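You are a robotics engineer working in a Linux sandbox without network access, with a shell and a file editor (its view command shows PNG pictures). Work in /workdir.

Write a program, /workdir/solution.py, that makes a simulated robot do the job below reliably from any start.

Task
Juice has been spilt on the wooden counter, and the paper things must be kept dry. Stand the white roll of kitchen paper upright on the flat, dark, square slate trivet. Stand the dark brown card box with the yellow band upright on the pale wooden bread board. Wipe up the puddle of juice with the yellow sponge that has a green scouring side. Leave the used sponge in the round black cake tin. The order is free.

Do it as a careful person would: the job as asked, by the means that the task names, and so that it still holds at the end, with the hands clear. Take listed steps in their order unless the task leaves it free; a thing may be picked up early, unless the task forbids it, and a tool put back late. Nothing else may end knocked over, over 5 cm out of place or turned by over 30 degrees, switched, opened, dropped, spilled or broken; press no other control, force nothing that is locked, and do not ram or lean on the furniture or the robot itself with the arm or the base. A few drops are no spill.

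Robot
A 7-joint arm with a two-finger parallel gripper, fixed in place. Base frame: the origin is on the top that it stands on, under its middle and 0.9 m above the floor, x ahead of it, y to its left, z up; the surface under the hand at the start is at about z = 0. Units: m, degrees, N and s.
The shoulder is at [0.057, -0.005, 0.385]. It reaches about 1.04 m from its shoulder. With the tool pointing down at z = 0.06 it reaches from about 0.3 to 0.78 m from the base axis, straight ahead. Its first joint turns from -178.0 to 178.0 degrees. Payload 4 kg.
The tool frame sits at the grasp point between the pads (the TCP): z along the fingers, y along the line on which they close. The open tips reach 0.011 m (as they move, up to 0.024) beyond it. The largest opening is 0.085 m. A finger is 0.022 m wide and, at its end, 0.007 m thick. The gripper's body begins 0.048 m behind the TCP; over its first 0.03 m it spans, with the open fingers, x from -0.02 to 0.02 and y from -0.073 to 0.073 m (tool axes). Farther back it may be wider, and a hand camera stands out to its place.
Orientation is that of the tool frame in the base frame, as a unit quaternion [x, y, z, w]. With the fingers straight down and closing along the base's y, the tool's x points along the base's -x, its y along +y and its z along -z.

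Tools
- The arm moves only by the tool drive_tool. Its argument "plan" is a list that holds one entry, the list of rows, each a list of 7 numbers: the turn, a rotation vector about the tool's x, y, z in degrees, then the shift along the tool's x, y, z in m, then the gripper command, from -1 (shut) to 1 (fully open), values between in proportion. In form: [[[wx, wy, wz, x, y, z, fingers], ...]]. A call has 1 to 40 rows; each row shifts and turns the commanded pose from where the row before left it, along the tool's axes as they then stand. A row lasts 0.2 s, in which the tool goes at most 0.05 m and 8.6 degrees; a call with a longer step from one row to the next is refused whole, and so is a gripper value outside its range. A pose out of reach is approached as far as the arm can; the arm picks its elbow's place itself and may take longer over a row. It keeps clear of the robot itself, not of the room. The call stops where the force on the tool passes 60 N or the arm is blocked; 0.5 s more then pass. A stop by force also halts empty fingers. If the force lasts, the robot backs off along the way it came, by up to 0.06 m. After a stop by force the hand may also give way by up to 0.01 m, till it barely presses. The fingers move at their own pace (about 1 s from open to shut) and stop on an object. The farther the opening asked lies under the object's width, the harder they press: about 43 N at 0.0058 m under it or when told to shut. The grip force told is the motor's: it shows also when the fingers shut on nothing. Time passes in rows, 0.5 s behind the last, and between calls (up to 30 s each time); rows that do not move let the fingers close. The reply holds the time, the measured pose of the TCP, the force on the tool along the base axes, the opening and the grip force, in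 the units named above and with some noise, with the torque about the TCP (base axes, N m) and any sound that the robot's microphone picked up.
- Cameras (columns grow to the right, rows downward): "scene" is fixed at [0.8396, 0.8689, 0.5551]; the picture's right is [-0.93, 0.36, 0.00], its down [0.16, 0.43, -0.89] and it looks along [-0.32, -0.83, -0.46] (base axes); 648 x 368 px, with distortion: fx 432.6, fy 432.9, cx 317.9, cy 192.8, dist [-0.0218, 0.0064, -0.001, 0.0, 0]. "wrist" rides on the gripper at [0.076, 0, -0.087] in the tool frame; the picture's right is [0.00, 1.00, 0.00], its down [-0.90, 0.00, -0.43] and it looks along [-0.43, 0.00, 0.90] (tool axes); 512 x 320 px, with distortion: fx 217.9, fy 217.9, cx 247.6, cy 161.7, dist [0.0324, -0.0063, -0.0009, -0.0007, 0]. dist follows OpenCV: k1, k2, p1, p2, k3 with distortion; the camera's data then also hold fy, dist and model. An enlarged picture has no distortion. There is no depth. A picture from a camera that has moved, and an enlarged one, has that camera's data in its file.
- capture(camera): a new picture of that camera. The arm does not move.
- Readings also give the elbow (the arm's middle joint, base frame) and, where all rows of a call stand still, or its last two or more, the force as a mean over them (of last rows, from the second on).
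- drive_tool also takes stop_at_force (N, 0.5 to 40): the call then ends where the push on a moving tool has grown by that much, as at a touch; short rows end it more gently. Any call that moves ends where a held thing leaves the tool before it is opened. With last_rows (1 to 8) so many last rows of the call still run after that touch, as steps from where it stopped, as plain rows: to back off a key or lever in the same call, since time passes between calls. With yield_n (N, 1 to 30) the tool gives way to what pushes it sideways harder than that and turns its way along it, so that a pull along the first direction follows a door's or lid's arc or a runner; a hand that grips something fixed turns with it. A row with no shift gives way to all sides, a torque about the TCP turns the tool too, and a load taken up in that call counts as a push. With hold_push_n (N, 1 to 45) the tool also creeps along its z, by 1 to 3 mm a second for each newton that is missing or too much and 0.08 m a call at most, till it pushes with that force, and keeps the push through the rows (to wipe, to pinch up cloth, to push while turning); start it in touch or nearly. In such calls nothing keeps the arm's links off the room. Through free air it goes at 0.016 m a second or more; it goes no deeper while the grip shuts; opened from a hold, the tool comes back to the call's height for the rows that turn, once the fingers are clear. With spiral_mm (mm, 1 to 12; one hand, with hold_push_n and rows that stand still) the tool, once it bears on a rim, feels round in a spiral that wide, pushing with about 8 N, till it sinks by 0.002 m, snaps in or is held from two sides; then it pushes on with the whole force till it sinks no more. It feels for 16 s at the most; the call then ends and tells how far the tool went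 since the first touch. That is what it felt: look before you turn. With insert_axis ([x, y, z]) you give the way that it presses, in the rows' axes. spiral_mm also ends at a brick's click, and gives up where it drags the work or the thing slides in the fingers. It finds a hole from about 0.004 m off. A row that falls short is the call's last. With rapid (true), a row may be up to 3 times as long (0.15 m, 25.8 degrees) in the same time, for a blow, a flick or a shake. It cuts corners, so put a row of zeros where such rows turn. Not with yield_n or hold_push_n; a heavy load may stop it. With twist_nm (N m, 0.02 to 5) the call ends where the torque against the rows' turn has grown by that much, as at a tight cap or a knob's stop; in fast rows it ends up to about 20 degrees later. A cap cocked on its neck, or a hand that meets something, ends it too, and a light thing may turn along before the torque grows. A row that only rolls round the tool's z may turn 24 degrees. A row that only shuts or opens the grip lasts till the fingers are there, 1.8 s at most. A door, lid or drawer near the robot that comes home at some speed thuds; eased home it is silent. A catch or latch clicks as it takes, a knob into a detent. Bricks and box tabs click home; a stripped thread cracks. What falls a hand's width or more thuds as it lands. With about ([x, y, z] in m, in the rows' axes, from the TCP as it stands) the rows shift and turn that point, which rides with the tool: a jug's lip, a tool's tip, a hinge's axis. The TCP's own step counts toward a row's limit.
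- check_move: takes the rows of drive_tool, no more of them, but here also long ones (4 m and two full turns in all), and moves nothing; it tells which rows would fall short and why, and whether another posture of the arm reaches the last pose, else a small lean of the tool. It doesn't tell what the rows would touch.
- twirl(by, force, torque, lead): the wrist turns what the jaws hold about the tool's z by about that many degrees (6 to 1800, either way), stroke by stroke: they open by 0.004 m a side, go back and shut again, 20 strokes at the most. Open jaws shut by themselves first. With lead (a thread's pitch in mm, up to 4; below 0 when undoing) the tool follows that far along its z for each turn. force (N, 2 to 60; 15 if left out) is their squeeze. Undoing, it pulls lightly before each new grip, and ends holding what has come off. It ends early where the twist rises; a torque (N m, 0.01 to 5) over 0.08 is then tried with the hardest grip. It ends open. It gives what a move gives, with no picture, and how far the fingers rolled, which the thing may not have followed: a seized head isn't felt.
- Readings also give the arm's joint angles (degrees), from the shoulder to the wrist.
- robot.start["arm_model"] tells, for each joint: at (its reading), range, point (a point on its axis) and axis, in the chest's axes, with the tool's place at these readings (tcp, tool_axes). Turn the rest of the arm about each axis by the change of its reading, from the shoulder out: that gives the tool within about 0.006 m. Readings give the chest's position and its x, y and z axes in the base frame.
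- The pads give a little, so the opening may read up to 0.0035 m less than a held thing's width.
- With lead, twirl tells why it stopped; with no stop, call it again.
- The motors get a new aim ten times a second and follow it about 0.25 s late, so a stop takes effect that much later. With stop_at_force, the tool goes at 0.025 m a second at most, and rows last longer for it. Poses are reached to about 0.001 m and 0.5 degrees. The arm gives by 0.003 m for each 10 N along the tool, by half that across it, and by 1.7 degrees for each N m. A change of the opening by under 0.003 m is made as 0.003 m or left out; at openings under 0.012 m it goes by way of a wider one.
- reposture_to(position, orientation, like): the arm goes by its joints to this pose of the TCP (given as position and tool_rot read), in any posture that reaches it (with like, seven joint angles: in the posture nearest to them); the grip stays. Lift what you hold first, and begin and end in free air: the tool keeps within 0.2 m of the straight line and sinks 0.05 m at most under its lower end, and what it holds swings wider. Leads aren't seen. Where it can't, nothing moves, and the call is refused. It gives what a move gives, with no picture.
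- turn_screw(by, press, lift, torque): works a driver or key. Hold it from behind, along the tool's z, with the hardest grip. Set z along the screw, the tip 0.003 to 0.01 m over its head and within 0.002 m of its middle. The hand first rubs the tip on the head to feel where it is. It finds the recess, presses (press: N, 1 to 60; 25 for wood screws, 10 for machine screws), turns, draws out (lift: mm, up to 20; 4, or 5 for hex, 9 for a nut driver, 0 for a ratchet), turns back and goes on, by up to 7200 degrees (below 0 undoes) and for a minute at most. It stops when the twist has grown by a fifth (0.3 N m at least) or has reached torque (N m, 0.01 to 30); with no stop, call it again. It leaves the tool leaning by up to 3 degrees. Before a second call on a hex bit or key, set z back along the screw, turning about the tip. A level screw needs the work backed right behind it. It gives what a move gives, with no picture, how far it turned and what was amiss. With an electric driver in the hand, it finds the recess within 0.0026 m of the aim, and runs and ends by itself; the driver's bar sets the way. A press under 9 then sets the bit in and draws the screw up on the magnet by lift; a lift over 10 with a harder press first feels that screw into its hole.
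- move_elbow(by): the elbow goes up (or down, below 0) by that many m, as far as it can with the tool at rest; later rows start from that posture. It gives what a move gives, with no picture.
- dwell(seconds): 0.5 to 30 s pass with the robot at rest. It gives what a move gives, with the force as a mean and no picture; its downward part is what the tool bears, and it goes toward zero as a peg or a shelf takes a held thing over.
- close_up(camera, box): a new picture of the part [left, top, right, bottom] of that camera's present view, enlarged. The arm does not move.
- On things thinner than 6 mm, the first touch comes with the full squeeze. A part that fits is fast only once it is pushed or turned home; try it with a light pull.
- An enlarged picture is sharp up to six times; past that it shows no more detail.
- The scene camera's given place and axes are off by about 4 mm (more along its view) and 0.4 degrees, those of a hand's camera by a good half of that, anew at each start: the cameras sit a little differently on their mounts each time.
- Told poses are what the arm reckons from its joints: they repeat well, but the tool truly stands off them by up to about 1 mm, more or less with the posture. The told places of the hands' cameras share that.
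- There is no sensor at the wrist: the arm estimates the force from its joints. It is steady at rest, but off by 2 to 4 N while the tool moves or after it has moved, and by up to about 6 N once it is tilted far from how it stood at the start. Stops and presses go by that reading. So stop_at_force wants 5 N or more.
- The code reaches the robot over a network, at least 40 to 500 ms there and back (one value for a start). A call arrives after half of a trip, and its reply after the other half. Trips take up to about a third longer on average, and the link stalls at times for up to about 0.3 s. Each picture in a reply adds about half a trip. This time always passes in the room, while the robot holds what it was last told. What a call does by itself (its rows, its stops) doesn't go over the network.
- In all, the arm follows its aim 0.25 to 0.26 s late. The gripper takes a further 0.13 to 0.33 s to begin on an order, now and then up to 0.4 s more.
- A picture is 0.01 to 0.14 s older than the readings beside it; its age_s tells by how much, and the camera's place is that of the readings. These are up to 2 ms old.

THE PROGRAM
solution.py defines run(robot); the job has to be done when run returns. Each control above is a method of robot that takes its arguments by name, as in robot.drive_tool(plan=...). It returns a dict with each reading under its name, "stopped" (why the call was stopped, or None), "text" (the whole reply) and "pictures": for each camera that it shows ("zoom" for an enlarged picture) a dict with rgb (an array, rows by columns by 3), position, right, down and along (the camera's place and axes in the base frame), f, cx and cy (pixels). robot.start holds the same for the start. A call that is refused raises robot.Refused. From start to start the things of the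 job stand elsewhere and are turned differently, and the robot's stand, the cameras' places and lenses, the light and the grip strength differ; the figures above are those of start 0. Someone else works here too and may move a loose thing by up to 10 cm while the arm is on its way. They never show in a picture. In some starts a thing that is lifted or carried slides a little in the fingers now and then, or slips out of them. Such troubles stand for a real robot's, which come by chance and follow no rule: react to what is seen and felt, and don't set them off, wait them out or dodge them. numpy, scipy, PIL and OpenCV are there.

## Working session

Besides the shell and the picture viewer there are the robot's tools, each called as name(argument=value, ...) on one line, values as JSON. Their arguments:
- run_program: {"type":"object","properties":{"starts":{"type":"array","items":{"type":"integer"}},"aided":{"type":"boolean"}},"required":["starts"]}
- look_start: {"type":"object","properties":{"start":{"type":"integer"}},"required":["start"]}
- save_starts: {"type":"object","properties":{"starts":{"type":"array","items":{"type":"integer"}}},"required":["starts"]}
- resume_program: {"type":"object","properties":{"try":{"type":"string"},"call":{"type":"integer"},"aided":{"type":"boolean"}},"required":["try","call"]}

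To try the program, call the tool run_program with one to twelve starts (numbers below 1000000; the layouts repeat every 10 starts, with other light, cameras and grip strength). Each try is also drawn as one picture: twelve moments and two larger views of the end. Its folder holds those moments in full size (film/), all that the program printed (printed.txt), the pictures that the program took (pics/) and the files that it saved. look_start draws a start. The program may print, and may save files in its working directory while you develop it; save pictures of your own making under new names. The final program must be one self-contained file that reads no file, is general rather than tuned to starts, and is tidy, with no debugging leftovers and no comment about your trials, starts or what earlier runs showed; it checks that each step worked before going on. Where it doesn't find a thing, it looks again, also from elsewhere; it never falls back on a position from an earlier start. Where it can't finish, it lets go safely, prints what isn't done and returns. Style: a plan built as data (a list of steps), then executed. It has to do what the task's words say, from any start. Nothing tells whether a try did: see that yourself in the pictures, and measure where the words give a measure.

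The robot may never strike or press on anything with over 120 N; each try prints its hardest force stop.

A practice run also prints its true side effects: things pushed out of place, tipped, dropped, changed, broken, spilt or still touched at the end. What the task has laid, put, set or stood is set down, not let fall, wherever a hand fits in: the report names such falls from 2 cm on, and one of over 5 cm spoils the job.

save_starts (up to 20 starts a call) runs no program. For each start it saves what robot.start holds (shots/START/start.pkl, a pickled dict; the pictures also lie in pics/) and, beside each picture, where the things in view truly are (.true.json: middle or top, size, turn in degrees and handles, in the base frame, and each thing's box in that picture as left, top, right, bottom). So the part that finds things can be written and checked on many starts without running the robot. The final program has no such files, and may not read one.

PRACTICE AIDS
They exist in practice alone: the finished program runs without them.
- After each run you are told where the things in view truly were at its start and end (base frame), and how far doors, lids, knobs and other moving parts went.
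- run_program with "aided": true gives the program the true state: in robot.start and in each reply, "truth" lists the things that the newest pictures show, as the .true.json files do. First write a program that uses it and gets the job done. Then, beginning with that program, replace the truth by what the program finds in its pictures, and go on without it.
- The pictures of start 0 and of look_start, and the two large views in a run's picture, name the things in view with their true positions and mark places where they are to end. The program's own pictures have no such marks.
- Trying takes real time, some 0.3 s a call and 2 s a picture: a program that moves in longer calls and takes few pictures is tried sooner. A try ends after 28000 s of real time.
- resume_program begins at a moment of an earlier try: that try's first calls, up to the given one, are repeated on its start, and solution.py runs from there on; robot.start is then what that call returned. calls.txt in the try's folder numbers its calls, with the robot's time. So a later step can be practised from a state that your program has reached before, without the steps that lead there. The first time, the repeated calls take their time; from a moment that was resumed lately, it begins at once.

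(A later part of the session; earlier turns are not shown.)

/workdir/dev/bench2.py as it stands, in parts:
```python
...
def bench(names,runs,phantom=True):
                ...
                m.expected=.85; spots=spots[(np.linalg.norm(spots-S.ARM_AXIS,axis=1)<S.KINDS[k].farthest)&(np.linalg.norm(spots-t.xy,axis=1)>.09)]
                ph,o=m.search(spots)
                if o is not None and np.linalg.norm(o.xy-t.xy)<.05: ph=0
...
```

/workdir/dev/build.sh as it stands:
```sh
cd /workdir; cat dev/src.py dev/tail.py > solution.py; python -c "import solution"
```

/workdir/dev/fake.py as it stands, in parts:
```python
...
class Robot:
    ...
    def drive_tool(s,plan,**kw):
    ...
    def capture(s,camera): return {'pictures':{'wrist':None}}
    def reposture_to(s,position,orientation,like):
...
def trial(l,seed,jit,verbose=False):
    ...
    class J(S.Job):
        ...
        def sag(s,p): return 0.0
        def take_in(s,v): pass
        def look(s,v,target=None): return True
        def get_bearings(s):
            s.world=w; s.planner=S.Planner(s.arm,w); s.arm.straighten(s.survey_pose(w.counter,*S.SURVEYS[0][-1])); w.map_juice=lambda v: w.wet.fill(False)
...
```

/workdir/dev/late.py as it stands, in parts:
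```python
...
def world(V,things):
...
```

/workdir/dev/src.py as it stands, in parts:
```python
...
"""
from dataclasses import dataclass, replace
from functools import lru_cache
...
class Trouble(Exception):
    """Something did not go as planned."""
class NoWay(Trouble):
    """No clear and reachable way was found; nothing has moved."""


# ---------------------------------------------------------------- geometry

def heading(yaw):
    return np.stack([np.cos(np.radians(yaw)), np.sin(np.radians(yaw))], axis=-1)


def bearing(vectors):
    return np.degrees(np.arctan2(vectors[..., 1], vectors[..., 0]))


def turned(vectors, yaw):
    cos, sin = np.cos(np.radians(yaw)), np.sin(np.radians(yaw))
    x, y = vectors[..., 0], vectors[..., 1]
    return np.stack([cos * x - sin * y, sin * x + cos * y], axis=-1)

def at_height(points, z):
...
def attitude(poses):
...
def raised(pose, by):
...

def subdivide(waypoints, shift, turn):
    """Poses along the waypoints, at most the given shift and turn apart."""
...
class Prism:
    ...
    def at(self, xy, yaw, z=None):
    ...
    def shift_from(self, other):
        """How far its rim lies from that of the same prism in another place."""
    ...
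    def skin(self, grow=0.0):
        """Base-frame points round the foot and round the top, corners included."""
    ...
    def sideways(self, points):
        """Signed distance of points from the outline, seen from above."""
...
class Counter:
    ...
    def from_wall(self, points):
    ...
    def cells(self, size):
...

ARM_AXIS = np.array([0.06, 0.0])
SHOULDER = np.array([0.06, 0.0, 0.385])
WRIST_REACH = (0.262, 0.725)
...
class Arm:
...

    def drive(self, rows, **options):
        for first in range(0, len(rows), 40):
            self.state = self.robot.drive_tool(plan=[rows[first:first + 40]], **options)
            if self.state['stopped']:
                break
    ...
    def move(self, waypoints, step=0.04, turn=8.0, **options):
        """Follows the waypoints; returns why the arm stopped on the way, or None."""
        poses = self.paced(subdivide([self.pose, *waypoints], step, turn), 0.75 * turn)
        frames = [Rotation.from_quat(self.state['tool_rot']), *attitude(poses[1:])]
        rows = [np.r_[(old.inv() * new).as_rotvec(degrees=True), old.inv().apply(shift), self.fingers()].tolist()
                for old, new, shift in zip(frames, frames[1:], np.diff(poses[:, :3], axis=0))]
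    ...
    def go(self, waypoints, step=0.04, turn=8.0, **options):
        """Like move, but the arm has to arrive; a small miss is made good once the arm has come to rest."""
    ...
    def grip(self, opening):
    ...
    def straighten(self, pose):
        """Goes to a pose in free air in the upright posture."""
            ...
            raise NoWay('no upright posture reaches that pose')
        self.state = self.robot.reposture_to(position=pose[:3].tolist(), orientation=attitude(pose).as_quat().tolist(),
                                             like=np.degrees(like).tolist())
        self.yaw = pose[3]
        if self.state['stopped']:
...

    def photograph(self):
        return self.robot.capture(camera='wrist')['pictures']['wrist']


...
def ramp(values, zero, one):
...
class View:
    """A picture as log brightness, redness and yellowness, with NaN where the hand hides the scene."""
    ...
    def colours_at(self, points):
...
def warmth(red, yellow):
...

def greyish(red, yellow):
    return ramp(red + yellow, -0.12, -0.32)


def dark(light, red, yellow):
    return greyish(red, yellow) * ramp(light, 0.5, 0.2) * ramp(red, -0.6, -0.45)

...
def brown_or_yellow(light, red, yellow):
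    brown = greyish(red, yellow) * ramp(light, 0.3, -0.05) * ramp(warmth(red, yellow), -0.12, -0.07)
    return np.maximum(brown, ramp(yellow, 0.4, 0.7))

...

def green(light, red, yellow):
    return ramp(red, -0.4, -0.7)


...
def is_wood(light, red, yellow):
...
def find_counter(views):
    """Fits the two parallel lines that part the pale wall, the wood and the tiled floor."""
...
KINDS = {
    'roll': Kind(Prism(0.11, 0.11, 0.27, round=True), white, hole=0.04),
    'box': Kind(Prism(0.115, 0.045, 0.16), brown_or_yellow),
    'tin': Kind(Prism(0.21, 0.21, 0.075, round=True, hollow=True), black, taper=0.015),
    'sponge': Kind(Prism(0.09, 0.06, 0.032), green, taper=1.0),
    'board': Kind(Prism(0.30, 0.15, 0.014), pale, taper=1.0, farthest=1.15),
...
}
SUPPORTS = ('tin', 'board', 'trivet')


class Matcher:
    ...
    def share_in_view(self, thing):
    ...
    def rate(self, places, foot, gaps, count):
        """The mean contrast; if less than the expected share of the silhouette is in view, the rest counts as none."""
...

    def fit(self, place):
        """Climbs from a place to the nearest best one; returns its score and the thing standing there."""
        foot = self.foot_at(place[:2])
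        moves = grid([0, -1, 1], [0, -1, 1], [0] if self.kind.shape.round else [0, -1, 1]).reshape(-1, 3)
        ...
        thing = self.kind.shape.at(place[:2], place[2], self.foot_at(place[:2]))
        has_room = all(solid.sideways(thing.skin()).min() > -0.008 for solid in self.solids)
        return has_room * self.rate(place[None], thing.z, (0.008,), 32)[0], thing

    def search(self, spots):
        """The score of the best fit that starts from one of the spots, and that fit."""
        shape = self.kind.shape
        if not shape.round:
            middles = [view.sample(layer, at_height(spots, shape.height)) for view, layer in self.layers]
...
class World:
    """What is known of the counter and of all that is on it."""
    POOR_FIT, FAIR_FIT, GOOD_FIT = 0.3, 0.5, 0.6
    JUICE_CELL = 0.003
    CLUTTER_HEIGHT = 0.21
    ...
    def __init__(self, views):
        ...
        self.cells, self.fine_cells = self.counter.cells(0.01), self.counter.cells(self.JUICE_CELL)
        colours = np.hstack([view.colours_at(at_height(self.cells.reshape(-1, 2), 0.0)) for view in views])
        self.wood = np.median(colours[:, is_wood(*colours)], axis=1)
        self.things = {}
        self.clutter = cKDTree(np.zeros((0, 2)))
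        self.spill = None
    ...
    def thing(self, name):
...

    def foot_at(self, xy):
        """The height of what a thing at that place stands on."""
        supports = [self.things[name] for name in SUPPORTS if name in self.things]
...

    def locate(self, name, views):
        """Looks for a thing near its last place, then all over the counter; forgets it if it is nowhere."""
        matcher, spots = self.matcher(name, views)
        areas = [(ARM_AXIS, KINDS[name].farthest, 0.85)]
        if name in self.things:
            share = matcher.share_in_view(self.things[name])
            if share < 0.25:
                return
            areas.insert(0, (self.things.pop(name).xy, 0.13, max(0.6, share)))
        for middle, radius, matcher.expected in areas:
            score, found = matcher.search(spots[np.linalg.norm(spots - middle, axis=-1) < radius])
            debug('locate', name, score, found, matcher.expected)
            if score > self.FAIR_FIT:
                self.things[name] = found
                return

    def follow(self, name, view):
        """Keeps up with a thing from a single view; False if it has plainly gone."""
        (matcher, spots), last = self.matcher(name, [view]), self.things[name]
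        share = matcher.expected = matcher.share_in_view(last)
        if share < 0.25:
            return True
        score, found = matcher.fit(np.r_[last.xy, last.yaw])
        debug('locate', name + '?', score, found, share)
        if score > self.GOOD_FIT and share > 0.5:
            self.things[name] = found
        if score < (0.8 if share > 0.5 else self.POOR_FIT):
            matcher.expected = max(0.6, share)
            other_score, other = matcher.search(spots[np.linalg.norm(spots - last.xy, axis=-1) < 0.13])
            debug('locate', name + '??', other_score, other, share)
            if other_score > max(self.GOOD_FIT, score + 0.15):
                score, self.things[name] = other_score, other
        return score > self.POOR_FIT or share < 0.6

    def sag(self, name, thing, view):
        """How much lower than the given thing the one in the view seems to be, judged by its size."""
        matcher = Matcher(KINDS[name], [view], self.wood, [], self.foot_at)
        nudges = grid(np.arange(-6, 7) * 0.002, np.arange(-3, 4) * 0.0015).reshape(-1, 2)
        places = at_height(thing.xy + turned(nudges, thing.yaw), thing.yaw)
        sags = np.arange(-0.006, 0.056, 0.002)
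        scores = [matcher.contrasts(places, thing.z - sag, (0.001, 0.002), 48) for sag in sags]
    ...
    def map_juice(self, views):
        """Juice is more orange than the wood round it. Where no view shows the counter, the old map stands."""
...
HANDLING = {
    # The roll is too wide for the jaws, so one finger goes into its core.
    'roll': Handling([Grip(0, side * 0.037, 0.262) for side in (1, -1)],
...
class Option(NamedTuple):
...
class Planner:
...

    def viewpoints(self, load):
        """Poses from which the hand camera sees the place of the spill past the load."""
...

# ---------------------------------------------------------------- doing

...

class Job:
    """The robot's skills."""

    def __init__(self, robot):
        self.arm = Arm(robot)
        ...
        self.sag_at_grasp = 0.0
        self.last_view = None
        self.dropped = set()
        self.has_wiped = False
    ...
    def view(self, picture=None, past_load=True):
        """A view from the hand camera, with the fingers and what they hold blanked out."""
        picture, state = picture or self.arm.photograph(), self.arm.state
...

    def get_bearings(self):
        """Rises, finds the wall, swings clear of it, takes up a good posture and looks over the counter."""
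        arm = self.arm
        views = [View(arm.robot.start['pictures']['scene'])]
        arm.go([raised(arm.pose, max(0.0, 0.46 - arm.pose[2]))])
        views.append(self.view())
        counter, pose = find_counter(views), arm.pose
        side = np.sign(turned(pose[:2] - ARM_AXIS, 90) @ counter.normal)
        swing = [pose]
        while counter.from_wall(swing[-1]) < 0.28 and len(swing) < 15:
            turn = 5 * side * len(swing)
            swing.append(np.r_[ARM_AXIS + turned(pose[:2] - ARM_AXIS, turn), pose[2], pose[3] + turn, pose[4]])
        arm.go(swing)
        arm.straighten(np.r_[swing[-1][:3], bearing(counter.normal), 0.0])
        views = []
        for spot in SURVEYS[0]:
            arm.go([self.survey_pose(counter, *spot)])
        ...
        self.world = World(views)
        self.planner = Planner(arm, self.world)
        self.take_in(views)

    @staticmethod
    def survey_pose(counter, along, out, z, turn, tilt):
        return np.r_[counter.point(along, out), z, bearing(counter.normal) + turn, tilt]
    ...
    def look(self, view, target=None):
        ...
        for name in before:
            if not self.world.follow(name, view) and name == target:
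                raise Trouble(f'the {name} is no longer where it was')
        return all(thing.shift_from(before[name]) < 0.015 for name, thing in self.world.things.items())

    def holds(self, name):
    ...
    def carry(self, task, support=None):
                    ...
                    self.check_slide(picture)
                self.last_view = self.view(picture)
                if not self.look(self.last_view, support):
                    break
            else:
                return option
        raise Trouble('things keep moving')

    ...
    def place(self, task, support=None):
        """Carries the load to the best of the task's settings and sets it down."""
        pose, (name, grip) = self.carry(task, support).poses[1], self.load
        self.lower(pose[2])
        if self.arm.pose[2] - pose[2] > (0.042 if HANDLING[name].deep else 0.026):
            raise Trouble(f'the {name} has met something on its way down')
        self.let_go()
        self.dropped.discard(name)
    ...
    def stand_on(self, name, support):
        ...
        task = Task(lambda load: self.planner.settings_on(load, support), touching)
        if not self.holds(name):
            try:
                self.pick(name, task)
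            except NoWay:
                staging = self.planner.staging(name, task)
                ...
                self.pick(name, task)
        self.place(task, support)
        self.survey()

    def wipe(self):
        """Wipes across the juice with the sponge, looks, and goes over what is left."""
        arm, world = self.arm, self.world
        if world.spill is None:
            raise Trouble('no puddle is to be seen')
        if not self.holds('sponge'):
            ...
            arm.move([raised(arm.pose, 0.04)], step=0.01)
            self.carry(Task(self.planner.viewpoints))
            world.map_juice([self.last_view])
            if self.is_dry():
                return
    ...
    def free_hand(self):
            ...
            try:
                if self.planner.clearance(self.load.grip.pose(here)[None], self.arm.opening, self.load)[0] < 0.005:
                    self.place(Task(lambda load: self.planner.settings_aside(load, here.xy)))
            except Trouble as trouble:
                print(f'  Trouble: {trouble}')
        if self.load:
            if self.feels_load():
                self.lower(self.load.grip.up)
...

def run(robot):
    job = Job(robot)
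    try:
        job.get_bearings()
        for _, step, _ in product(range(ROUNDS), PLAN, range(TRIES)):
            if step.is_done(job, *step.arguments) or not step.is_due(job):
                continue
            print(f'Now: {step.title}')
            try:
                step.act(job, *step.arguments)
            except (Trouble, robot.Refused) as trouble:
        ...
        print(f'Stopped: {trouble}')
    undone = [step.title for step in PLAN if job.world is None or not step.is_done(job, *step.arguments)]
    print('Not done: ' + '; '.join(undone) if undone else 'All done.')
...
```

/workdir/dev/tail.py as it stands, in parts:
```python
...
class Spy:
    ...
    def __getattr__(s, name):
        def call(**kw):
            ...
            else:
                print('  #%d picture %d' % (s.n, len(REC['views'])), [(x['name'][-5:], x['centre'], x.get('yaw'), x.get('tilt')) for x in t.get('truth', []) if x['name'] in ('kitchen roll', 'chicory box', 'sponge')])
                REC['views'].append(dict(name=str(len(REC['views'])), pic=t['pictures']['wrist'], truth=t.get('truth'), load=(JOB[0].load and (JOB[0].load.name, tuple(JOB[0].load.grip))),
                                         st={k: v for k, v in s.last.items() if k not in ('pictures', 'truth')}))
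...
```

```bash
cd /workdir && python - <<'E'
s=open('dev/src.py').read()
def rep(a,b,n=1):
    global s
    assert s.count(a)==n,(s.count(a),a)
    s=s.replace(a,b)
rep('''    """No clear and reachable way was found; nothing has moved."""

''','''    """No clear and reachable way was found; nothing has moved."""


class Lost(Trouble):
    """A thing is not where it was last seen."""


def attempt(action, *arguments):
    """Runs an action and tells whether it went without trouble."""
    try:
        action(*arguments)
    except Trouble as trouble:
        print(f'  Trouble: {trouble}')
        return False
    return True

''')
rep('''def subdivide(''','''def swung(pose, by):
    """The pose turned about the arm's axis."""
    return np.r_[ARM_AXIS + turned(pose[:2] - ARM_AXIS, by), pose[2], pose[3] + by, pose[4]]


def subdivide(''')
rep('''# ---------------------------------------------------------------- geometry

''','''# ---------------------------------------------------------------- geometry

ARM_AXIS = np.array([0.06, 0.0])


''')
rep('''ARM_AXIS = np.array([0.06, 0.0])
SHOULDER''','SHOULDER')
rep('''    def drive(self, rows, **options):
        for first in range(0, len(rows), 40):
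            self.state = self.robot.drive_tool(plan=[rows[first:first + 40]], **options)
''','''    def call(self, control, **arguments):
        try:
            return control(**arguments)
        except self.robot.Refused as refusal:
            raise Trouble(f'the robot refused: {refusal}') from refusal

    def drive(self, rows, **options):
        for first in range(0, len(rows), 40):
            self.state = self.call(self.robot.drive_tool, plan=[rows[first:first + 40]], **options)
''')
rep('''        self.state = self.robot.reposture_to(position=pose[:3].tolist(), orientation=attitude(pose).as_quat().tolist(),
                                             like=np.degrees(like).tolist())
''','''        self.state = self.call(self.robot.reposture_to, position=pose[:3].tolist(),
                               orientation=attitude(pose).as_quat().tolist(), like=np.degrees(like).tolist())
''')
rep('''    def photograph(self):
        return self.robot.capture(camera='wrist')['pictures']['wrist']
''','''    def photograph(self, camera='wrist'):
        return self.call(self.robot.capture, camera=camera)['pictures'][camera]
''')
rep('''        frames = [Rotation.from_quat(self.state['tool_rot']), *attitude(poses[1:])]
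''','''        frames = [Rotation.from_quat(self.state['tool_rot']), *map(attitude, poses[1:])]
''')
# tints
rep('''def greyish(red, yellow):
    return ramp(red + yellow, -0.12, -0.32)


def dark(light, red, yellow):
    return greyish(red, yellow) * ramp''','''def dark(light, red, yellow):
    return ramp(red + yellow, -0.12, -0.32) * ramp''')
rep('''    brown = greyish(red, yellow) * ramp(light, 0.3, -0.05) * ramp(warmth(red, yellow), -0.12, -0.07)
''','''    brown = ramp(red + yellow, -0.12, -0.26) * ramp(light, 0.4, 0.12) * ramp(warmth(red, yellow), -0.14, -0.09)
''')
rep('''def green(light, red, yellow):
    return ramp(red, -0.4, -0.7)
''','''def green_or_yellow(light, red, yellow):
    return ramp(warmth(red, yellow), -0.3, -0.55)
''')
rep("0.032), green, taper=1.0),","0.032), green_or_yellow, taper=0.003),")
rep("brown_or_yellow),\n","brown_or_yellow, farthest=1.05),\n")
rep('''SUPPORTS = ('tin', 'board', 'trivet')
''','''SUPPORTS = ('tin', 'board', 'trivet')
WATCHED = ('board',)  # the load hides these from the hand camera, so the room's camera keeps up with them
''')
rep('''    def fit(self, place):
        """Climbs from a place to the nearest best one; returns its score and the thing standing there."""
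''','''    def score(self, thing):
        has_room = all(solid.sideways(thing.skin()).min() > -0.008 for solid in self.solids)
        return has_room * self.rate(np.array([[*thing.xy, thing.yaw]]), thing.z, (0.008,), 32)[0]

    def fit(self, place):
        """Climbs from a place to the nearest best one; returns its score and the thing standing there."""
''')
rep('''        has_room = all(solid.sideways(thing.skin()).min() > -0.008 for solid in self.solids)
        return has_room * self.rate(place[None], thing.z, (0.008,), 32)[0], thing

    def search(self, spots):
        """The score of the best fit that starts from one of the spots, and that fit."""
        shape = self.kind.shape
''','''        return self.score(thing), thing

    def search(self, spots, middle, radius=0.13):
        """The score of the best fit that starts from one of the spots round the middle, and that fit."""
        shape, spots = self.kind.shape, spots[np.linalg.norm(spots - middle, axis=-1) < radius]
''')
rep("0.3, 0.5, 0.6\n","0.4, 0.5, 0.6\n")
rep('''        colours = np.hstack([view.colours_at(at_height(self.cells.reshape(-1, 2), 0.0)) for view in views])
        self.wood = np.median(colours[:, is_wood(*colours)], axis=1)
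        self.things = {}
''','''        self.wood = self.wood_in(views)
        self.things = {}
        self.room_camera_errors = {}
''')
rep('''    def foot_at(self, xy):
''','''    def wood_in(self, views):
        colours = np.hstack([view.colours_at(at_height(self.cells.reshape(-1, 2), 0.0)) for view in views])
        return np.median(colours[:, is_wood(*colours)], axis=1)

    def foot_at(self, xy):
''')
a=s.index("    def locate(self"); b=s.index("    def sag(self, name")
s=s[:a]+'''    def locate(self, name, views):
        """Looks for a thing near its last place, then all over the counter; forgets it if it is nowhere."""
        matcher, spots = self.matcher(name, views)
        score, found = 0.0, None
        if name in self.things:
            share = matcher.share_in_view(self.things[name])
            if share < 0.25:
                return
            matcher.expected = max(0.6, share)
            score, found = matcher.search(spots, self.things.pop(name).xy)
            debug('locate', name, score, found, matcher.expected)
            score += 0.1
        if score < 0.75:
            matcher.expected = 0.85
            elsewhere = matcher.search(spots, ARM_AXIS, KINDS[name].farthest)
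            debug('locate', name, *elsewhere, matcher.expected)
            score, found = elsewhere if elsewhere[0] > score else (score, found)
        if score > self.FAIR_FIT:
            self.things[name] = found

    def follow(self, name, views):
        """Keeps up with a thing from views that may show only part of it; False if it has plainly gone."""
        (matcher, spots), last = self.matcher(name, views), self.things[name]
        share = matcher.expected = matcher.share_in_view(last)
        if share < 0.25:
            return True
        score, found = matcher.fit(np.r_[last.xy, last.yaw])
        debug('locate', name + '?', score, found, share)
        if score > self.GOOD_FIT and share > 0.5:
            self.things[name] = found
        elif found.shift_from(last) > 0.015:
            score = matcher.score(last)
            debug('locate', name + '?!', score, last, share)
        if score < (0.8 if share > 0.5 else self.POOR_FIT):
            matcher.expected = max(0.6, share)
            other_score, other = matcher.search(spots, last.xy)
            debug('locate', name + '??', other_score, other, share)
            if other_score > max(self.GOOD_FIT, score + 0.15):
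                score, self.things[name] = other_score, other
        return score > self.POOR_FIT or share < 0.4

    def watch(self, name, view):
        """Keeps up with a thing through the room's camera, whose error the first sighting shows; False if it moved."""
        view.colour += self.wood - self.wood_in([view])
        (matcher, spots), last = self.matcher(name, [view]), self.things[name]
        matcher.expected = max(0.6, matcher.share_in_view(last))
        score, seen = matcher.search(spots, last.xy)
        debug('locate', name + '@', score, seen, matcher.expected)
        if score > self.FAIR_FIT:
            found = seen.at(seen.xy - self.room_camera_errors.setdefault(name, seen.xy - last.xy), seen.yaw)
            debug('watch', found.shift_from(last))
            if found.shift_from(last) > 0.02:
                self.things[name] = found
        return self.things[name] is last

'''+s[b:]
a=s.index("    def viewpoints(self"); b=s.index("# ---------------------------------------------------------------- doing")
s=s[:a]+'''    def viewpoints(self, load, xy, aim):
        """Poses at which a place on the counter lies at the given point of the tool frame."""
        for yaw in bearing(xy - ARM_AXIS) + np.arange(-150, 151, 15.0):
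            pose = np.r_[xy, 0.0, yaw, load.grip.tilt]
            pose[:3] -= attitude(pose).apply(aim)
            yield Option(self.awkwardness(pose), pose[None])


'''+s[b:]
rep('''

class Job:
''','''
# Points of the tool frame that the hand camera sees past a load.
AHEAD_OF_LOAD = (0.076, 0.0, 0.29)
BESIDE_LOAD = ((0.03, -0.17, 0.31), (0.03, 0.17, 0.31))


class Job:
''')
rep("        self.last_view = None\n","")
rep('''        """A view from the hand camera, with the fingers and what they hold blanked out."""''',
    '''        """A view, from the hand camera if no picture is given, with the fingers and what they hold blanked out."""''')
a=s.index("    def get_bearings"); b=s.index("        views = []\n        for spot in SURVEYS[0]")
s=s[:a]+'''    def get_bearings(self):
        """Rises clear of the post, swings clear of the wall, takes up a good posture and looks over the counter."""
        arm = self.arm
        pose = raised(arm.pose, max(0.0, 0.33 - arm.pose[2]))
        swing = [pose] + [swung(pose, -turn) for turn in np.arange(5, bearing(pose[:2] - ARM_AXIS) - 50, 5)]
        arm.go([*swing, raised(swing[-1], 0.46 - pose[2])])
        counter = find_counter([View(arm.robot.start['pictures']['scene']), self.view()])
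        swing = [arm.pose]
        side = np.sign(turned(arm.pose[:2] - ARM_AXIS, 90) @ counter.normal)
        while counter.from_wall(swing[-1]) < 0.28 and len(swing) < 15:
            swing.append(swung(swing[-1], 5 * side))
        arm.go(swing)
        arm.straighten(np.r_[swing[-1][:3], bearing(counter.normal), 0.0])
'''+s[b:]
rep('''            if not self.world.follow(name, view) and name == target:
                raise Trouble(f'the {name} is no longer where it was')
        return all(thing.shift_from(before[name]) < 0.015 for name, thing in self.world.things.items())
''','''            if not self.world.follow(name, [view]) and name == target:
                raise Lost(f'the {name} is no longer where it was')
        return all(thing.shift_from(before[name]) < 0.015 for name, thing in self.world.things.items())

    def watch(self, name):
        """False if the room's camera shows that a thing has been moved."""
        return name not in WATCHED or self.world.watch(name, self.view(self.arm.photograph('scene')))

    def peek(self, xy, aim):
        """Carries the load to where the hand camera sees a place past it, and returns that view."""
        self.carry(Task(lambda load: self.planner.viewpoints(load, xy, aim)))
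        return self.view()

    def seek(self, name):
        """Looks for a thing round its last place, past either side of the load."""
        views, xy = [], self.world.things[name].xy
        for aim in BESIDE_LOAD:
            with suppress(NoWay):
                views.append(self.peek(xy, aim))
        if not views or not self.world.follow(name, views):
            raise Trouble(f'the {name} is not to be seen past the {self.load.name}')
''')
rep('''                self.last_view = self.view(picture)
                if not self.look(self.last_view, support):
                    break
            else:
                return option
''','''                if not self.look(self.view(picture), support):
                    break
            else:
                if self.watch(support):
                    return option
''')
rep('''        pose, (name, grip) = self.carry(task, support).poses[1], self.load
        self.lower(pose[2])
        if self.arm.pose[2] - pose[2] > (0.042 if HANDLING[name].deep else 0.026):
            raise Trouble(f'the {name} has met something on its way down')
''','''        name = self.load.name
        _, pose, _ = self.carry(task, support).poses
        self.lower(pose[2])
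        if self.arm.pose[2] - pose[2] > (0.042 if HANDLING[name].deep else 0.026):
            self.arm.move([raised(self.arm.pose, 0.03)], step=0.01)
            raise Lost(f'the {name} has met something on its way down')
''')
rep('''        if not self.holds(name):
            try:
                self.pick(name, task)
''','''        self.watch(support)
        if not self.holds(name):
            try:
                self.pick(name, task)
''')
rep('''        self.place(task, support)
        self.survey()
''','''        try:
            self.place(task, support)
        except Lost as trouble:
            print(f'  Trouble: {trouble}')
            self.seek(support)
            self.place(task, support)
        self.survey()
''')
rep('''            self.carry(Task(self.planner.viewpoints))
            world.map_juice([self.last_view])
''','''            world.map_juice([self.peek(world.fine_cells[world.spill].mean(0), AHEAD_OF_LOAD)])
''')
rep('''            try:
                if self.planner.clearance(self.load.grip.pose(here)[None], self.arm.opening, self.load)[0] < 0.005:
                    self.place(Task(lambda load: self.planner.settings_aside(load, here.xy)))
            except Trouble as trouble:
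                print(f'  Trouble: {trouble}')
''','''            gap = self.planner.clearance(self.load.grip.pose(here)[None], self.arm.opening, self.load)[0]
            if gap < 0.005 or self.world.foot_at(here.xy) > 0:
                attempt(self.place, Task(lambda load: self.planner.settings_aside(load, here.xy)))
''')
a=s.index("def run(robot)"); b=s.index("    undone = [")
s=s[:a]+'''def run(robot):
    job = Job(robot)
    if any(attempt(job.get_bearings) for _ in range(TRIES)):
        for _, step, _ in product(range(ROUNDS), PLAN, range(TRIES)):
            if step.is_due(job) and not step.is_done(job, *step.arguments):
                print(f'Now: {step.title}')
                if not attempt(step.act, job, *step.arguments):
                    attempt(job.recover)
        attempt(job.free_hand)
'''+s[b:]
rep("from dataclasses import","from contextlib import suppress\nfrom dataclasses import")
open('dev/src.py','w').write(s)

t=open('dev/tail.py').read()
t=t.replace("""            else:
                print('  #%d picture""","""            elif kw['camera'] == 'scene':
                print('  #%d scene view' % s.n); REC.setdefault('scenes', []).append(t['pictures']['scene'])
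            else:
                print('  #%d picture""")
open('dev/tail.py','w').write(t)
t=open('dev/fake.py').read()
t=t.replace("        def take_in(s,v): pass\n","        def take_in(s,v): pass\n        def watch(s,n): return True\n")
open('dev/fake.py','w').write(t)
for f in ('dev/bench2.py',):
    t=open(f).read().replace("m.search(spots)","m.search(spots,S.ARM_AXIS,2)"); open(f,'w').write(t)
t=open('dev/bench.py').read().replace("m.search(spots)","m.search(spots,S.ARM_AXIS,2)").replace(">0.09])",">0.09],S.ARM_AXIS,2)"); open('dev/bench.py','w').write(t)
E
awk 'length>120' dev/src.py; grep -n "def debug" -B3 -A3 dev/src.py; python dev/fake.py base; python dev/bench2.py box,sponge | sed 's/np.float64//g'
```

```text
1360-    print('Not done: ' + '; '.join(undone) if undone else 'All done.')
1361-
1362-
1363:def debug(*what):
1364-    pass
0 0 r0 b20 s0 All done. [0, 0, 0] q2min 6 q3 38 q5 47 q7 143 rows 534 3s
1 0 r0 b35 s0 All done. [0, 0, 0] q2min 7 q3 50 q5 60 q7 126 rows 574 4s
2 0 r0 b35 s0 All done. [0, 0, 0] q2min 7 q3 44 q5 58 q7 163 rows 526 3s
3 0 r0 b0 b20 s-12 All done. [0, 30, 0] q2min 7 q3 26 q5 43 q7 125 rows 633 9s
4 0 r0 b0 b20 s0 All done. [0, 0, 0] q2min 7 q3 44 q5 38 q7 124 rows 620 8s
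5 0 r0   Trouble: there is no clear way within reach   Trouble: there is no clear way within reach s0 b35 All done. [14, 0, 0] q2min 7 q3 45 q5 27 q7 120 rows 576 28s
6 0 r0 b20 s0 All done. [0, 0, 0] q2min 6 q3 47 q5 43 q7 162 rows 489 3s
7 0 r0 b0 b48 s0 All done. [0, 10, 0] q2min 6 q3 35 q5 30 q7 131 rows 648 6s
8 0 r0 b0 b48 s0 All done. [0, 0, 0] q2min 6 q3 43 q5 42 q7 102 rows 614 9s
9 0 r0 b0 b35 s0 All done. [0, 0, 0] q2min 6 q3 28 q5 26 q7 137 rows 639 6s
box 65 score [0.46 0.72 0.8  0.88] shift [0.7  4.34 8.93] phantom [0.46 0.58 0.6 ] [('017_start21:45', (0.46)), ('015_start40:5', (0.51)), ('017_start29:14', (0.68)), ('016_start55:50', (0.72))] 017_start22:5
sponge 65 score [0.86 0.9  0.93 0.98] shift [2.9  5.38 7.06] phantom [0.   0.01 0.27] [('015_start48:5', (0.86)), ('016_start56:40', (0.87)), ('016_start54:41', (0.87)), ('016_start58:5', (0.9))] 015_start40:5
```

```bash
cd /workdir && python - <<'E'
s=open('dev/src.py').read()
def rep(a,b,n=1):
    global s
    assert s.count(a)==n,(s.count(a),a)
    s=s.replace(a,b)
rep('''        self.watch(support)
        if not self.holds(name):''','''        if not self.holds(name):''')
rep('''        self.planner = Planner(arm, self.world)
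        self.take_in(views)
''','''        self.planner = Planner(arm, self.world)
        self.take_in(views)
        for name in list(self.world.things):
            self.watch(name)
''')
open('dev/src.py','w').write(s)
E
(cat dev/src.py dev/tail.py; cat <<'E'
PLAN.clear()
E
) > solution.py
```

```text
(no output)
```

run_program(starts=[25,138,148,128,152,102,103,165,168,30,27,135], aided=true)

```text
start 25: the program ran to its end; ended at 27 s after 14 calls; force stops 0; side effects: table sponge was laid on the spill, not wiped over it; picture: runs/022_start25/film.png
truly, at the start (base frame, m): kitchen roll middle [0.595, 0.441, 0.135], turned -47.0 degrees; trivet middle [0.711, 0.32, 0.004], turned 144.0 degrees; chicory box middle [0.571, 0.156, 0.08], turned -13.0 degrees; bread board middle [0.606, 0.722, 0.007], turned -142.0 degrees; sponge middle [0.169, 0.236, 0.016]; cake tin middle [0.402, 0.055, 0.038], turned 126.0 degrees
truly, at the end (base frame, m): kitchen roll middle [0.595, 0.441, 0.135], turned -47.0 degrees; trivet middle [0.711, 0.32, 0.004], turned 144.0 degrees; chicory box middle [0.571, 0.156, 0.08], turned -13.0 degrees; bread board middle [0.606, 0.722, 0.007], turned -142.0 degrees; sponge middle [0.169, 0.236, 0.016]; cake tin middle [0.402, 0.055, 0.038], turned 126.0 degrees; toaster lever middle [0.834, 0.551, 0.125], slid to -0.0 (shut 0.0, open 0.076); toaster browning dial middle [0.757, 0.432, 0.038], turned to 100.0 degrees (shut 0.0, open 250.0); toaster middle [0.856, 0.574, 0.095], turned -45.0 degrees
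truly, parts that move: toaster lever slides from 0 (shut) to 76 (open) mm: -0 at the start, -0 to -0 on the way, -0 at the end; toaster browning dial turns from 0 (shut) to 250 (open) degrees: 100 at the start, 100 to 100 on the way, 100 at the end
All done.
cpu 9

start 138: the program ran to its end; ended at 29 s after 14 calls; force stops 0; side effects: table sponge was laid on the spill, not wiped over it; picture: runs/022_start138/film.png
truly, at the start (base frame, m): kitchen roll middle [0.414, 0.44, 0.135], turned 137.0 degrees; trivet middle [0.559, 0.318, 0.004], turned -135.0 degrees; chicory box middle [0.245, 0.388, 0.08], turned -56.0 degrees; bread board middle [0.528, 0.797, 0.007], turned -139.0 degrees; sponge middle [0.079, 0.264, 0.016]; cake tin middle [0.403, 0.163, 0.038], turned -135.0 degrees
truly, at the end (base frame, m): kitchen roll middle [0.414, 0.44, 0.135], turned 137.0 degrees; trivet middle [0.559, 0.318, 0.004], turned -135.0 degrees; chicory box middle [0.245, 0.388, 0.08], turned -56.0 degrees; bread board middle [0.528, 0.797, 0.007], turned -139.0 degrees; sponge middle [0.079, 0.264, 0.016]; cake tin middle [0.403, 0.163, 0.038], turned -135.0 degrees; toaster middle [0.715, 0.574, 0.095], turned -45.0 degrees
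truly, parts that move: toaster browning dial turns from 0 (shut) to 250 (open) degrees: 100 at the start, 100 to 100 on the way, 100 at the end; toaster lever slides from 0 (shut) to 76 (open) mm: -0 at the start, -0 to -0 on the way, -0 at the end; toaster cancel button slides from 0 (shut) to 2 (open) mm: -0 at the start, -0 to -0 on the way, -0 at the end
All done.
cpu 8

start 148: the program ran to its end; ended at 29 s after 14 calls; force stops 0; side effects: table sponge was laid on the spill, not wiped over it; picture: runs/022_start148/film.png
truly, at the start (base frame, m): kitchen roll middle [0.414, 0.44, 0.135], turned 137.0 degrees; trivet middle [0.559, 0.318, 0.004], turned -135.0 degrees; chicory box middle [0.245, 0.388, 0.08], turned -56.0 degrees; bread board middle [0.528, 0.797, 0.007], turned -139.0 degrees; sponge middle [0.079, 0.264, 0.016]; cake tin middle [0.403, 0.163, 0.038], turned -135.0 degrees
truly, at the end (base frame, m): kitchen roll middle [0.414, 0.44, 0.135], turned 137.0 degrees; trivet middle [0.559, 0.318, 0.004], turned -135.0 degrees; chicory box middle [0.245, 0.388, 0.08], turned -56.0 degrees; bread board middle [0.528, 0.797, 0.007], turned -139.0 degrees; sponge middle [0.079, 0.264, 0.016]; cake tin middle [0.403, 0.163, 0.038], turned -135.0 degrees; toaster lever middle [0.693, 0.551, 0.125], slid to -0.0 (shut 0.0, open 0.076); toaster middle [0.715, 0.574, 0.095], turned -45.0 degrees
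truly, parts that move: toaster browning dial turns from 0 (shut) to 250 (open) degrees: 100 at the start, 100 to 100 on the way, 100 at the end; toaster lever slides from 0 (shut) to 76 (open) mm: -0 at the start, -0 to -0 on the way, -0 at the end; toaster cancel button slides from 0 (shut) to 2 (open) mm: -0 at the start, -0 to -0 on the way, -0 at the end
All done.
cpu 9

start 128: the program ran to its end; ended at 25 s after 14 calls; force stops 0; side effects: table sponge was laid on the spill, not wiped over it; picture: runs/022_start128/film.png
truly, at the start (base frame, m): kitchen roll middle [0.414, 0.44, 0.135], turned 137.0 degrees; trivet middle [0.559, 0.318, 0.004], turned -135.0 degrees; chicory box middle [0.245, 0.388, 0.08], turned -56.0 degrees; bread board middle [0.528, 0.797, 0.007], turned -139.0 degrees; sponge middle [0.079, 0.264, 0.016]; cake tin middle [0.403, 0.163, 0.038], turned -135.0 degrees
truly, at the end (base frame, m): kitchen roll middle [0.414, 0.44, 0.135], turned 137.0 degrees; trivet middle [0.559, 0.318, 0.004], turned -135.0 degrees; chicory box middle [0.245, 0.388, 0.08], turned -56.0 degrees; bread board middle [0.528, 0.797, 0.007], turned -139.0 degrees; sponge middle [0.079, 0.264, 0.016]; cake tin middle [0.403, 0.163, 0.038], turned -135.0 degrees; toaster lever middle [0.693, 0.551, 0.125], slid to -0.0 (shut 0.0, open 0.076); toaster middle [0.715, 0.574, 0.095], turned -45.0 degrees
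truly, parts that move: toaster browning dial turns from 0 (shut) to 250 (open) degrees: 100 at the start, 100 to 100 on the way, 100 at the end; toaster lever slides from 0 (shut) to 76 (open) mm: -0 at the start, -0 to -0 on the way, -0 at the end; toaster cancel button slides from 0 (shut) to 2 (open) mm: -0 at the start, -0 to -0 on the way, -0 at the end
All done.
cpu 9

start 152: the program ran to its end; ended at 26 s after 14 calls; force stops 0; side effects: table sponge was laid on the spill, not wiped over it; picture: runs/022_start152/film.png
truly, at the start (base frame, m): kitchen roll middle [0.568, 0.427, 0.135], turned -135.0 degrees; trivet middle [0.7, 0.318, 0.004], turned -135.0 degrees; chicory box middle [0.296, 0.225, 0.08], turned -57.0 degrees; bread board middle [0.676, 0.675, 0.007], turned -138.0 degrees; sponge middle [0.426, 0.34, 0.016]; cake tin middle [0.379, -0.003, 0.038], turned -128.0 degrees
truly, at the end (base frame, m): kitchen roll middle [0.568, 0.427, 0.135], turned -135.0 degrees; trivet middle [0.7, 0.318, 0.004], turned -135.0 degrees; chicory box middle [0.296, 0.225, 0.08], turned -57.0 degrees; bread board middle [0.676, 0.675, 0.007], turned -138.0 degrees; sponge middle [0.426, 0.34, 0.016]; cake tin middle [0.379, -0.003, 0.038], turned -128.0 degrees; toaster lever middle [0.834, 0.551, 0.125], slid to -0.0 (shut 0.0, open 0.076); toaster browning dial middle [0.757, 0.432, 0.038], turned to 100.0 degrees (shut 0.0, open 250.0); toaster middle [0.856, 0.574, 0.095], turned -45.0 degrees
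truly, parts that move: toaster lever slides from 0 (shut) to 76 (open) mm: -0 at the start, -0 to -0 on the way, -0 at the end; toaster browning dial turns from 0 (shut) to 250 (open) degrees: 100 at the start, 100 to 100 on the way, 100 at the end
All done.
cpu 9

start 102: the program ran to its end; ended at 28 s after 14 calls; force stops 0; side effects: table sponge was laid on the spill, not wiped over it; picture: runs/022_start102/film.png
truly, at the start (base frame, m): kitchen roll middle [0.568, 0.427, 0.135], turned -135.0 degrees; trivet middle [0.7, 0.318, 0.004], turned -135.0 degrees; chicory box middle [0.296, 0.225, 0.08], turned -57.0 degrees; bread board middle [0.676, 0.675, 0.007], turned -138.0 degrees; sponge middle [0.426, 0.34, 0.016]; cake tin middle [0.379, -0.003, 0.038], turned -128.0 degrees
truly, at the end (base frame, m): kitchen roll middle [0.568, 0.427, 0.135], turned -135.0 degrees; trivet middle [0.7, 0.318, 0.004], turned -135.0 degrees; chicory box middle [0.296, 0.225, 0.08], turned -57.0 degrees; bread board middle [0.676, 0.675, 0.007], turned -138.0 degrees; sponge middle [0.426, 0.34, 0.016]; cake tin middle [0.379, -0.003, 0.038], turned -128.0 degrees; toaster lever middle [0.834, 0.551, 0.125], slid to -0.0 (shut 0.0, open 0.076); toaster browning dial middle [0.757, 0.432, 0.038], turned to 100.0 degrees (shut 0.0, open 250.0); toaster middle [0.856, 0.574, 0.095], turned -45.0 degrees
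truly, parts that move: toaster lever slides from 0 (shut) to 76 (open) mm: -0 at the start, -0 to -0 on the way, -0 at the end; toaster browning dial turns from 0 (shut) to 250 (open) degrees: 100 at the start, 100 to 100 on the way, 100 at the end
All done.
cpu 9

start 103: the program ran to its end; ended at 37 s after 15 calls; force stops 0; side effects: table sponge was laid on the spill, not wiped over it; picture: runs/022_start103/film.png
truly, at the start (base frame, m): kitchen roll middle [0.604, -0.1, 0.135], turned 180.0 degrees; trivet middle [0.559, -0.283, 0.004], turned -172.0 degrees; chicory box middle [0.45, 0.049, 0.08], turned 46.0 degrees; bread board middle [0.922, 0.056, 0.007], turned -21.0 degrees; sponge middle [0.29, 0.059, 0.016]; cake tin middle [0.259, -0.206, 0.038], turned 119.0 degrees; apple juice bottle stopper middle [-0.13, -0.27, 0.266], turned -180.0 degrees; apple juice bottle wire bail middle [-0.129, -0.27, 0.258], turned to 0.0 degrees (shut 0.0, open 105.0)
truly, at the end (base frame, m): kitchen roll middle [0.604, -0.1, 0.135], turned 180.0 degrees; trivet middle [0.559, -0.283, 0.004], turned -172.0 degrees; chicory box middle [0.45, 0.049, 0.08], turned 46.0 degrees; bread board middle [0.922, 0.056, 0.007], turned -21.0 degrees; sponge middle [0.29, 0.059, 0.016]; cake tin middle [0.259, -0.206, 0.038], turned 119.0 degrees; toaster lever middle [0.88, -0.2, 0.125], slid to -0.0 (shut 0.0, open 0.076); toaster middle [0.911, -0.2, 0.095], turned -90.0 degrees
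truly, parts that move: apple juice bottle wire bail turns from 0 (shut) to 105 (open) degrees: 0 at the start, 0 to 0 on the way, 0 at the end; toaster lever slides from 0 (shut) to 76 (open) mm: -0 at the start, -0 to -0 on the way, -0 at the end; toaster browning dial turns from 0 (shut) to 250 (open) degrees: 100 at the start, 100 to 100 on the way, 100 at the end; toaster cancel button slides from 0 (shut) to 2 (open) mm: -0 at the start, -0 to -0 on the way, -0 at the end
All done.
cpu 8

start 165: the program ran to its end; ended at 36 s after 14 calls; force stops 2, the hardest at 68 N; side effects: table sponge was laid on the spill, not wiped over it; picture: runs/022_start165/film.png
truly, at the start (base frame, m): kitchen roll middle [0.595, 0.441, 0.135], turned -47.0 degrees; trivet middle [0.711, 0.32, 0.004], turned 144.0 degrees; chicory box middle [0.571, 0.156, 0.08], turned -13.0 degrees; bread board middle [0.606, 0.722, 0.007], turned -142.0 degrees; sponge middle [0.169, 0.236, 0.016]; cake tin middle [0.402, 0.055, 0.038], turned 126.0 degrees
truly, at the end (base frame, m): kitchen roll middle [0.595, 0.441, 0.135], turned -47.0 degrees; trivet middle [0.711, 0.32, 0.004], turned 144.0 degrees; chicory box middle [0.571, 0.156, 0.08], turned -13.0 degrees; bread board middle [0.606, 0.722, 0.007], turned -142.0 degrees; sponge middle [0.169, 0.236, 0.016]; cake tin middle [0.402, 0.055, 0.038], turned 126.0 degrees
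  Trouble: the hand did not arrive: stopped in row 23: the force on the tool passed its limit at 67 N (the readings are from after the stop); the commanded pose is now the measured one
  Trouble: the hand did not arrive: stopped in row 24: the force on the tool passed its limit at 68 N (the readings are from after the stop); the commanded pose is now the measured one
All done.
cpu 1

start 168: the program ran to its end; ended at 30 s after 15 calls; force stops 0; side effects: table sponge was laid on the spill, not wiped over it; picture: runs/022_start168/film.png
truly, at the start (base frame, m): kitchen roll middle [0.414, 0.44, 0.135], turned 137.0 degrees; trivet middle [0.559, 0.318, 0.004], turned -135.0 degrees; chicory box middle [0.245, 0.388, 0.08], turned -56.0 degrees; bread board middle [0.528, 0.797, 0.007], turned -139.0 degrees; sponge middle [0.079, 0.264, 0.016]; cake tin middle [0.403, 0.163, 0.038], turned -135.0 degrees
truly, at the end (base frame, m): kitchen roll middle [0.414, 0.44, 0.135], turned 137.0 degrees; trivet middle [0.559, 0.318, 0.004], turned -135.0 degrees; chicory box middle [0.245, 0.388, 0.08], turned -56.0 degrees; bread board middle [0.528, 0.797, 0.007], turned -139.0 degrees; sponge middle [0.079, 0.264, 0.016]; cake tin middle [0.403, 0.163, 0.038], turned -135.0 degrees; toaster middle [0.715, 0.574, 0.095], turned -45.0 degrees
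truly, parts that move: toaster browning dial turns from 0 (shut) to 250 (open) degrees: 100 at the start, 100 to 100 on the way, 100 at the end; toaster lever slides from 0 (shut) to 76 (open) mm: -0 at the start, -0 to -0 on the way, -0 at the end; toaster cancel button slides from 0 (shut) to 2 (open) mm: -0 at the start, -0 to -0 on the way, -0 at the end
All done.
cpu 9

start 30: the program ran to its end; ended at 32 s after 14 calls; force stops 0; side effects: table sponge was laid on the spill, not wiped over it; picture: runs/022_start30/film.png
truly, at the start (base frame, m): kitchen roll middle [0.504, 0.0, 0.135], turned 180.0 degrees; trivet middle [0.52, -0.17, 0.004], turned 180.0 degrees; chicory box middle [0.253, 0.151, 0.08], turned 89.0 degrees; bread board middle [0.776, 0.165, 0.007], turned 169.0 degrees; sponge middle [0.341, 0.133, 0.016]; cake tin middle [0.3, -0.17, 0.038], turned -180.0 degrees; toaster browning dial middle [0.641, -0.13, 0.038], turned to 100.0 degrees (shut 0.0, open 250.0); toaster lever middle [0.78, -0.1, 0.125], slid to -0.0 (shut 0.0, open 0.076)
truly, at the end (base frame, m): kitchen roll middle [0.504, 0.0, 0.135], turned 180.0 degrees; trivet middle [0.52, -0.17, 0.004], turned 180.0 degrees; chicory box middle [0.253, 0.151, 0.08], turned 89.0 degrees; bread board middle [0.776, 0.165, 0.007], turned 169.0 degrees; sponge middle [0.341, 0.133, 0.016]; cake tin middle [0.3, -0.17, 0.038], turned -180.0 degrees; toaster lever middle [0.78, -0.1, 0.125], slid to -0.0 (shut 0.0, open 0.076); toaster middle [0.811, -0.1, 0.095], turned -90.0 degrees
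truly, parts that move: toaster browning dial turns from 0 (shut) to 250 (open) degrees: 100 at the start, 100 to 100 on the way, 100 at the end; toaster lever slides from 0 (shut) to 76 (open) mm: -0 at the start, -0 to -0 on the way, -0 at the end; toaster cancel button slides from 0 (shut) to 2 (open) mm: -0 at the start, -0 to -0 on the way, -0 at the end
All done.
cpu 8

start 27: the program ran to its end; ended at 40 s after 15 calls; force stops 0; side effects: table sponge was laid on the spill, not wiped over it; picture: runs/022_start27/film.png
truly, at the start (base frame, m): kitchen roll middle [0.704, -0.1, 0.135], turned 180.0 degrees; trivet middle [0.72, -0.27, 0.004], turned 180.0 degrees; chicory box middle [0.319, -0.067, 0.08], turned 117.0 degrees; bread board middle [1.037, 0.061, 0.007], turned -12.0 degrees; sponge middle [0.453, -0.066, 0.016]; cake tin middle [0.5, -0.27, 0.038], turned 180.0 degrees; apple juice bottle stopper middle [-0.03, -0.27, 0.266], turned 180.0 degrees; apple juice bottle wire bail middle [-0.029, -0.27, 0.258], turned to 0.0 degrees (shut 0.0, open 105.0); apple juice bottle middle [-0.03, -0.27, 0.128], turned 180.0 degrees
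truly, at the end (base frame, m): kitchen roll middle [0.704, -0.1, 0.135], turned 180.0 degrees; trivet middle [0.72, -0.27, 0.004], turned 180.0 degrees; chicory box middle [0.319, -0.067, 0.08], turned 117.0 degrees; bread board middle [1.037, 0.061, 0.007], turned -12.0 degrees; sponge middle [0.453, -0.066, 0.016]; cake tin middle [0.5, -0.27, 0.038], turned 180.0 degrees; toaster lever middle [0.98, -0.2, 0.125], slid to -0.0 (shut 0.0, open 0.076); toaster middle [1.011, -0.2, 0.095], turned -90.0 degrees; toaster browning dial middle [0.841, -0.23, 0.038], turned to 100.0 degrees (shut 0.0, open 250.0)
truly, parts that move: apple juice bottle wire bail turns from 0 (shut) to 105 (open) degrees: 0 at the start, 0 to 0 on the way, 0 at the end; toaster browning dial turns from 0 (shut) to 250 (open) degrees: 100 at the start, 100 to 100 on the way, 100 at the end; toaster lever slides from 0 (shut) to 76 (open) mm: -0 at the start, -0 to -0 on the way, -0 at the end
All done.
cpu 9

start 135: the program ran to its end; ended at 26 s after 14 calls; force stops 0; side effects: table sponge was laid on the spill, not wiped over it; picture: runs/022_start135/film.png
truly, at the start (base frame, m): kitchen roll middle [0.595, 0.441, 0.135], turned -47.0 degrees; trivet middle [0.711, 0.32, 0.004], turned 144.0 degrees; chicory box middle [0.571, 0.156, 0.08], turned -13.0 degrees; bread board middle [0.606, 0.722, 0.007], turned -142.0 degrees; sponge middle [0.169, 0.236, 0.016]; cake tin middle [0.402, 0.055, 0.038], turned 126.0 degrees
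truly, at the end (base frame, m): kitchen roll middle [0.595, 0.441, 0.135], turned -47.0 degrees; trivet middle [0.711, 0.32, 0.004], turned 144.0 degrees; chicory box middle [0.571, 0.156, 0.08], turned -13.0 degrees; bread board middle [0.606, 0.722, 0.007], turned -142.0 degrees; sponge middle [0.169, 0.236, 0.016]; cake tin middle [0.402, 0.055, 0.038], turned 126.0 degrees; toaster lever middle [0.834, 0.551, 0.125], slid to -0.0 (shut 0.0, open 0.076); toaster browning dial middle [0.757, 0.432, 0.038], turned to 100.0 degrees (shut 0.0, open 250.0); toaster middle [0.856, 0.574, 0.095], turned -45.0 degrees
truly, parts that move: toaster lever slides from 0 (shut) to 76 (open) mm: -0 at the start, -0 to -0 on the way, -0 at the end; toaster browning dial turns from 0 (shut) to 250 (open) degrees: 100 at the start, 100 to 100 on the way, 100 at the end
All done.
cpu 9
```

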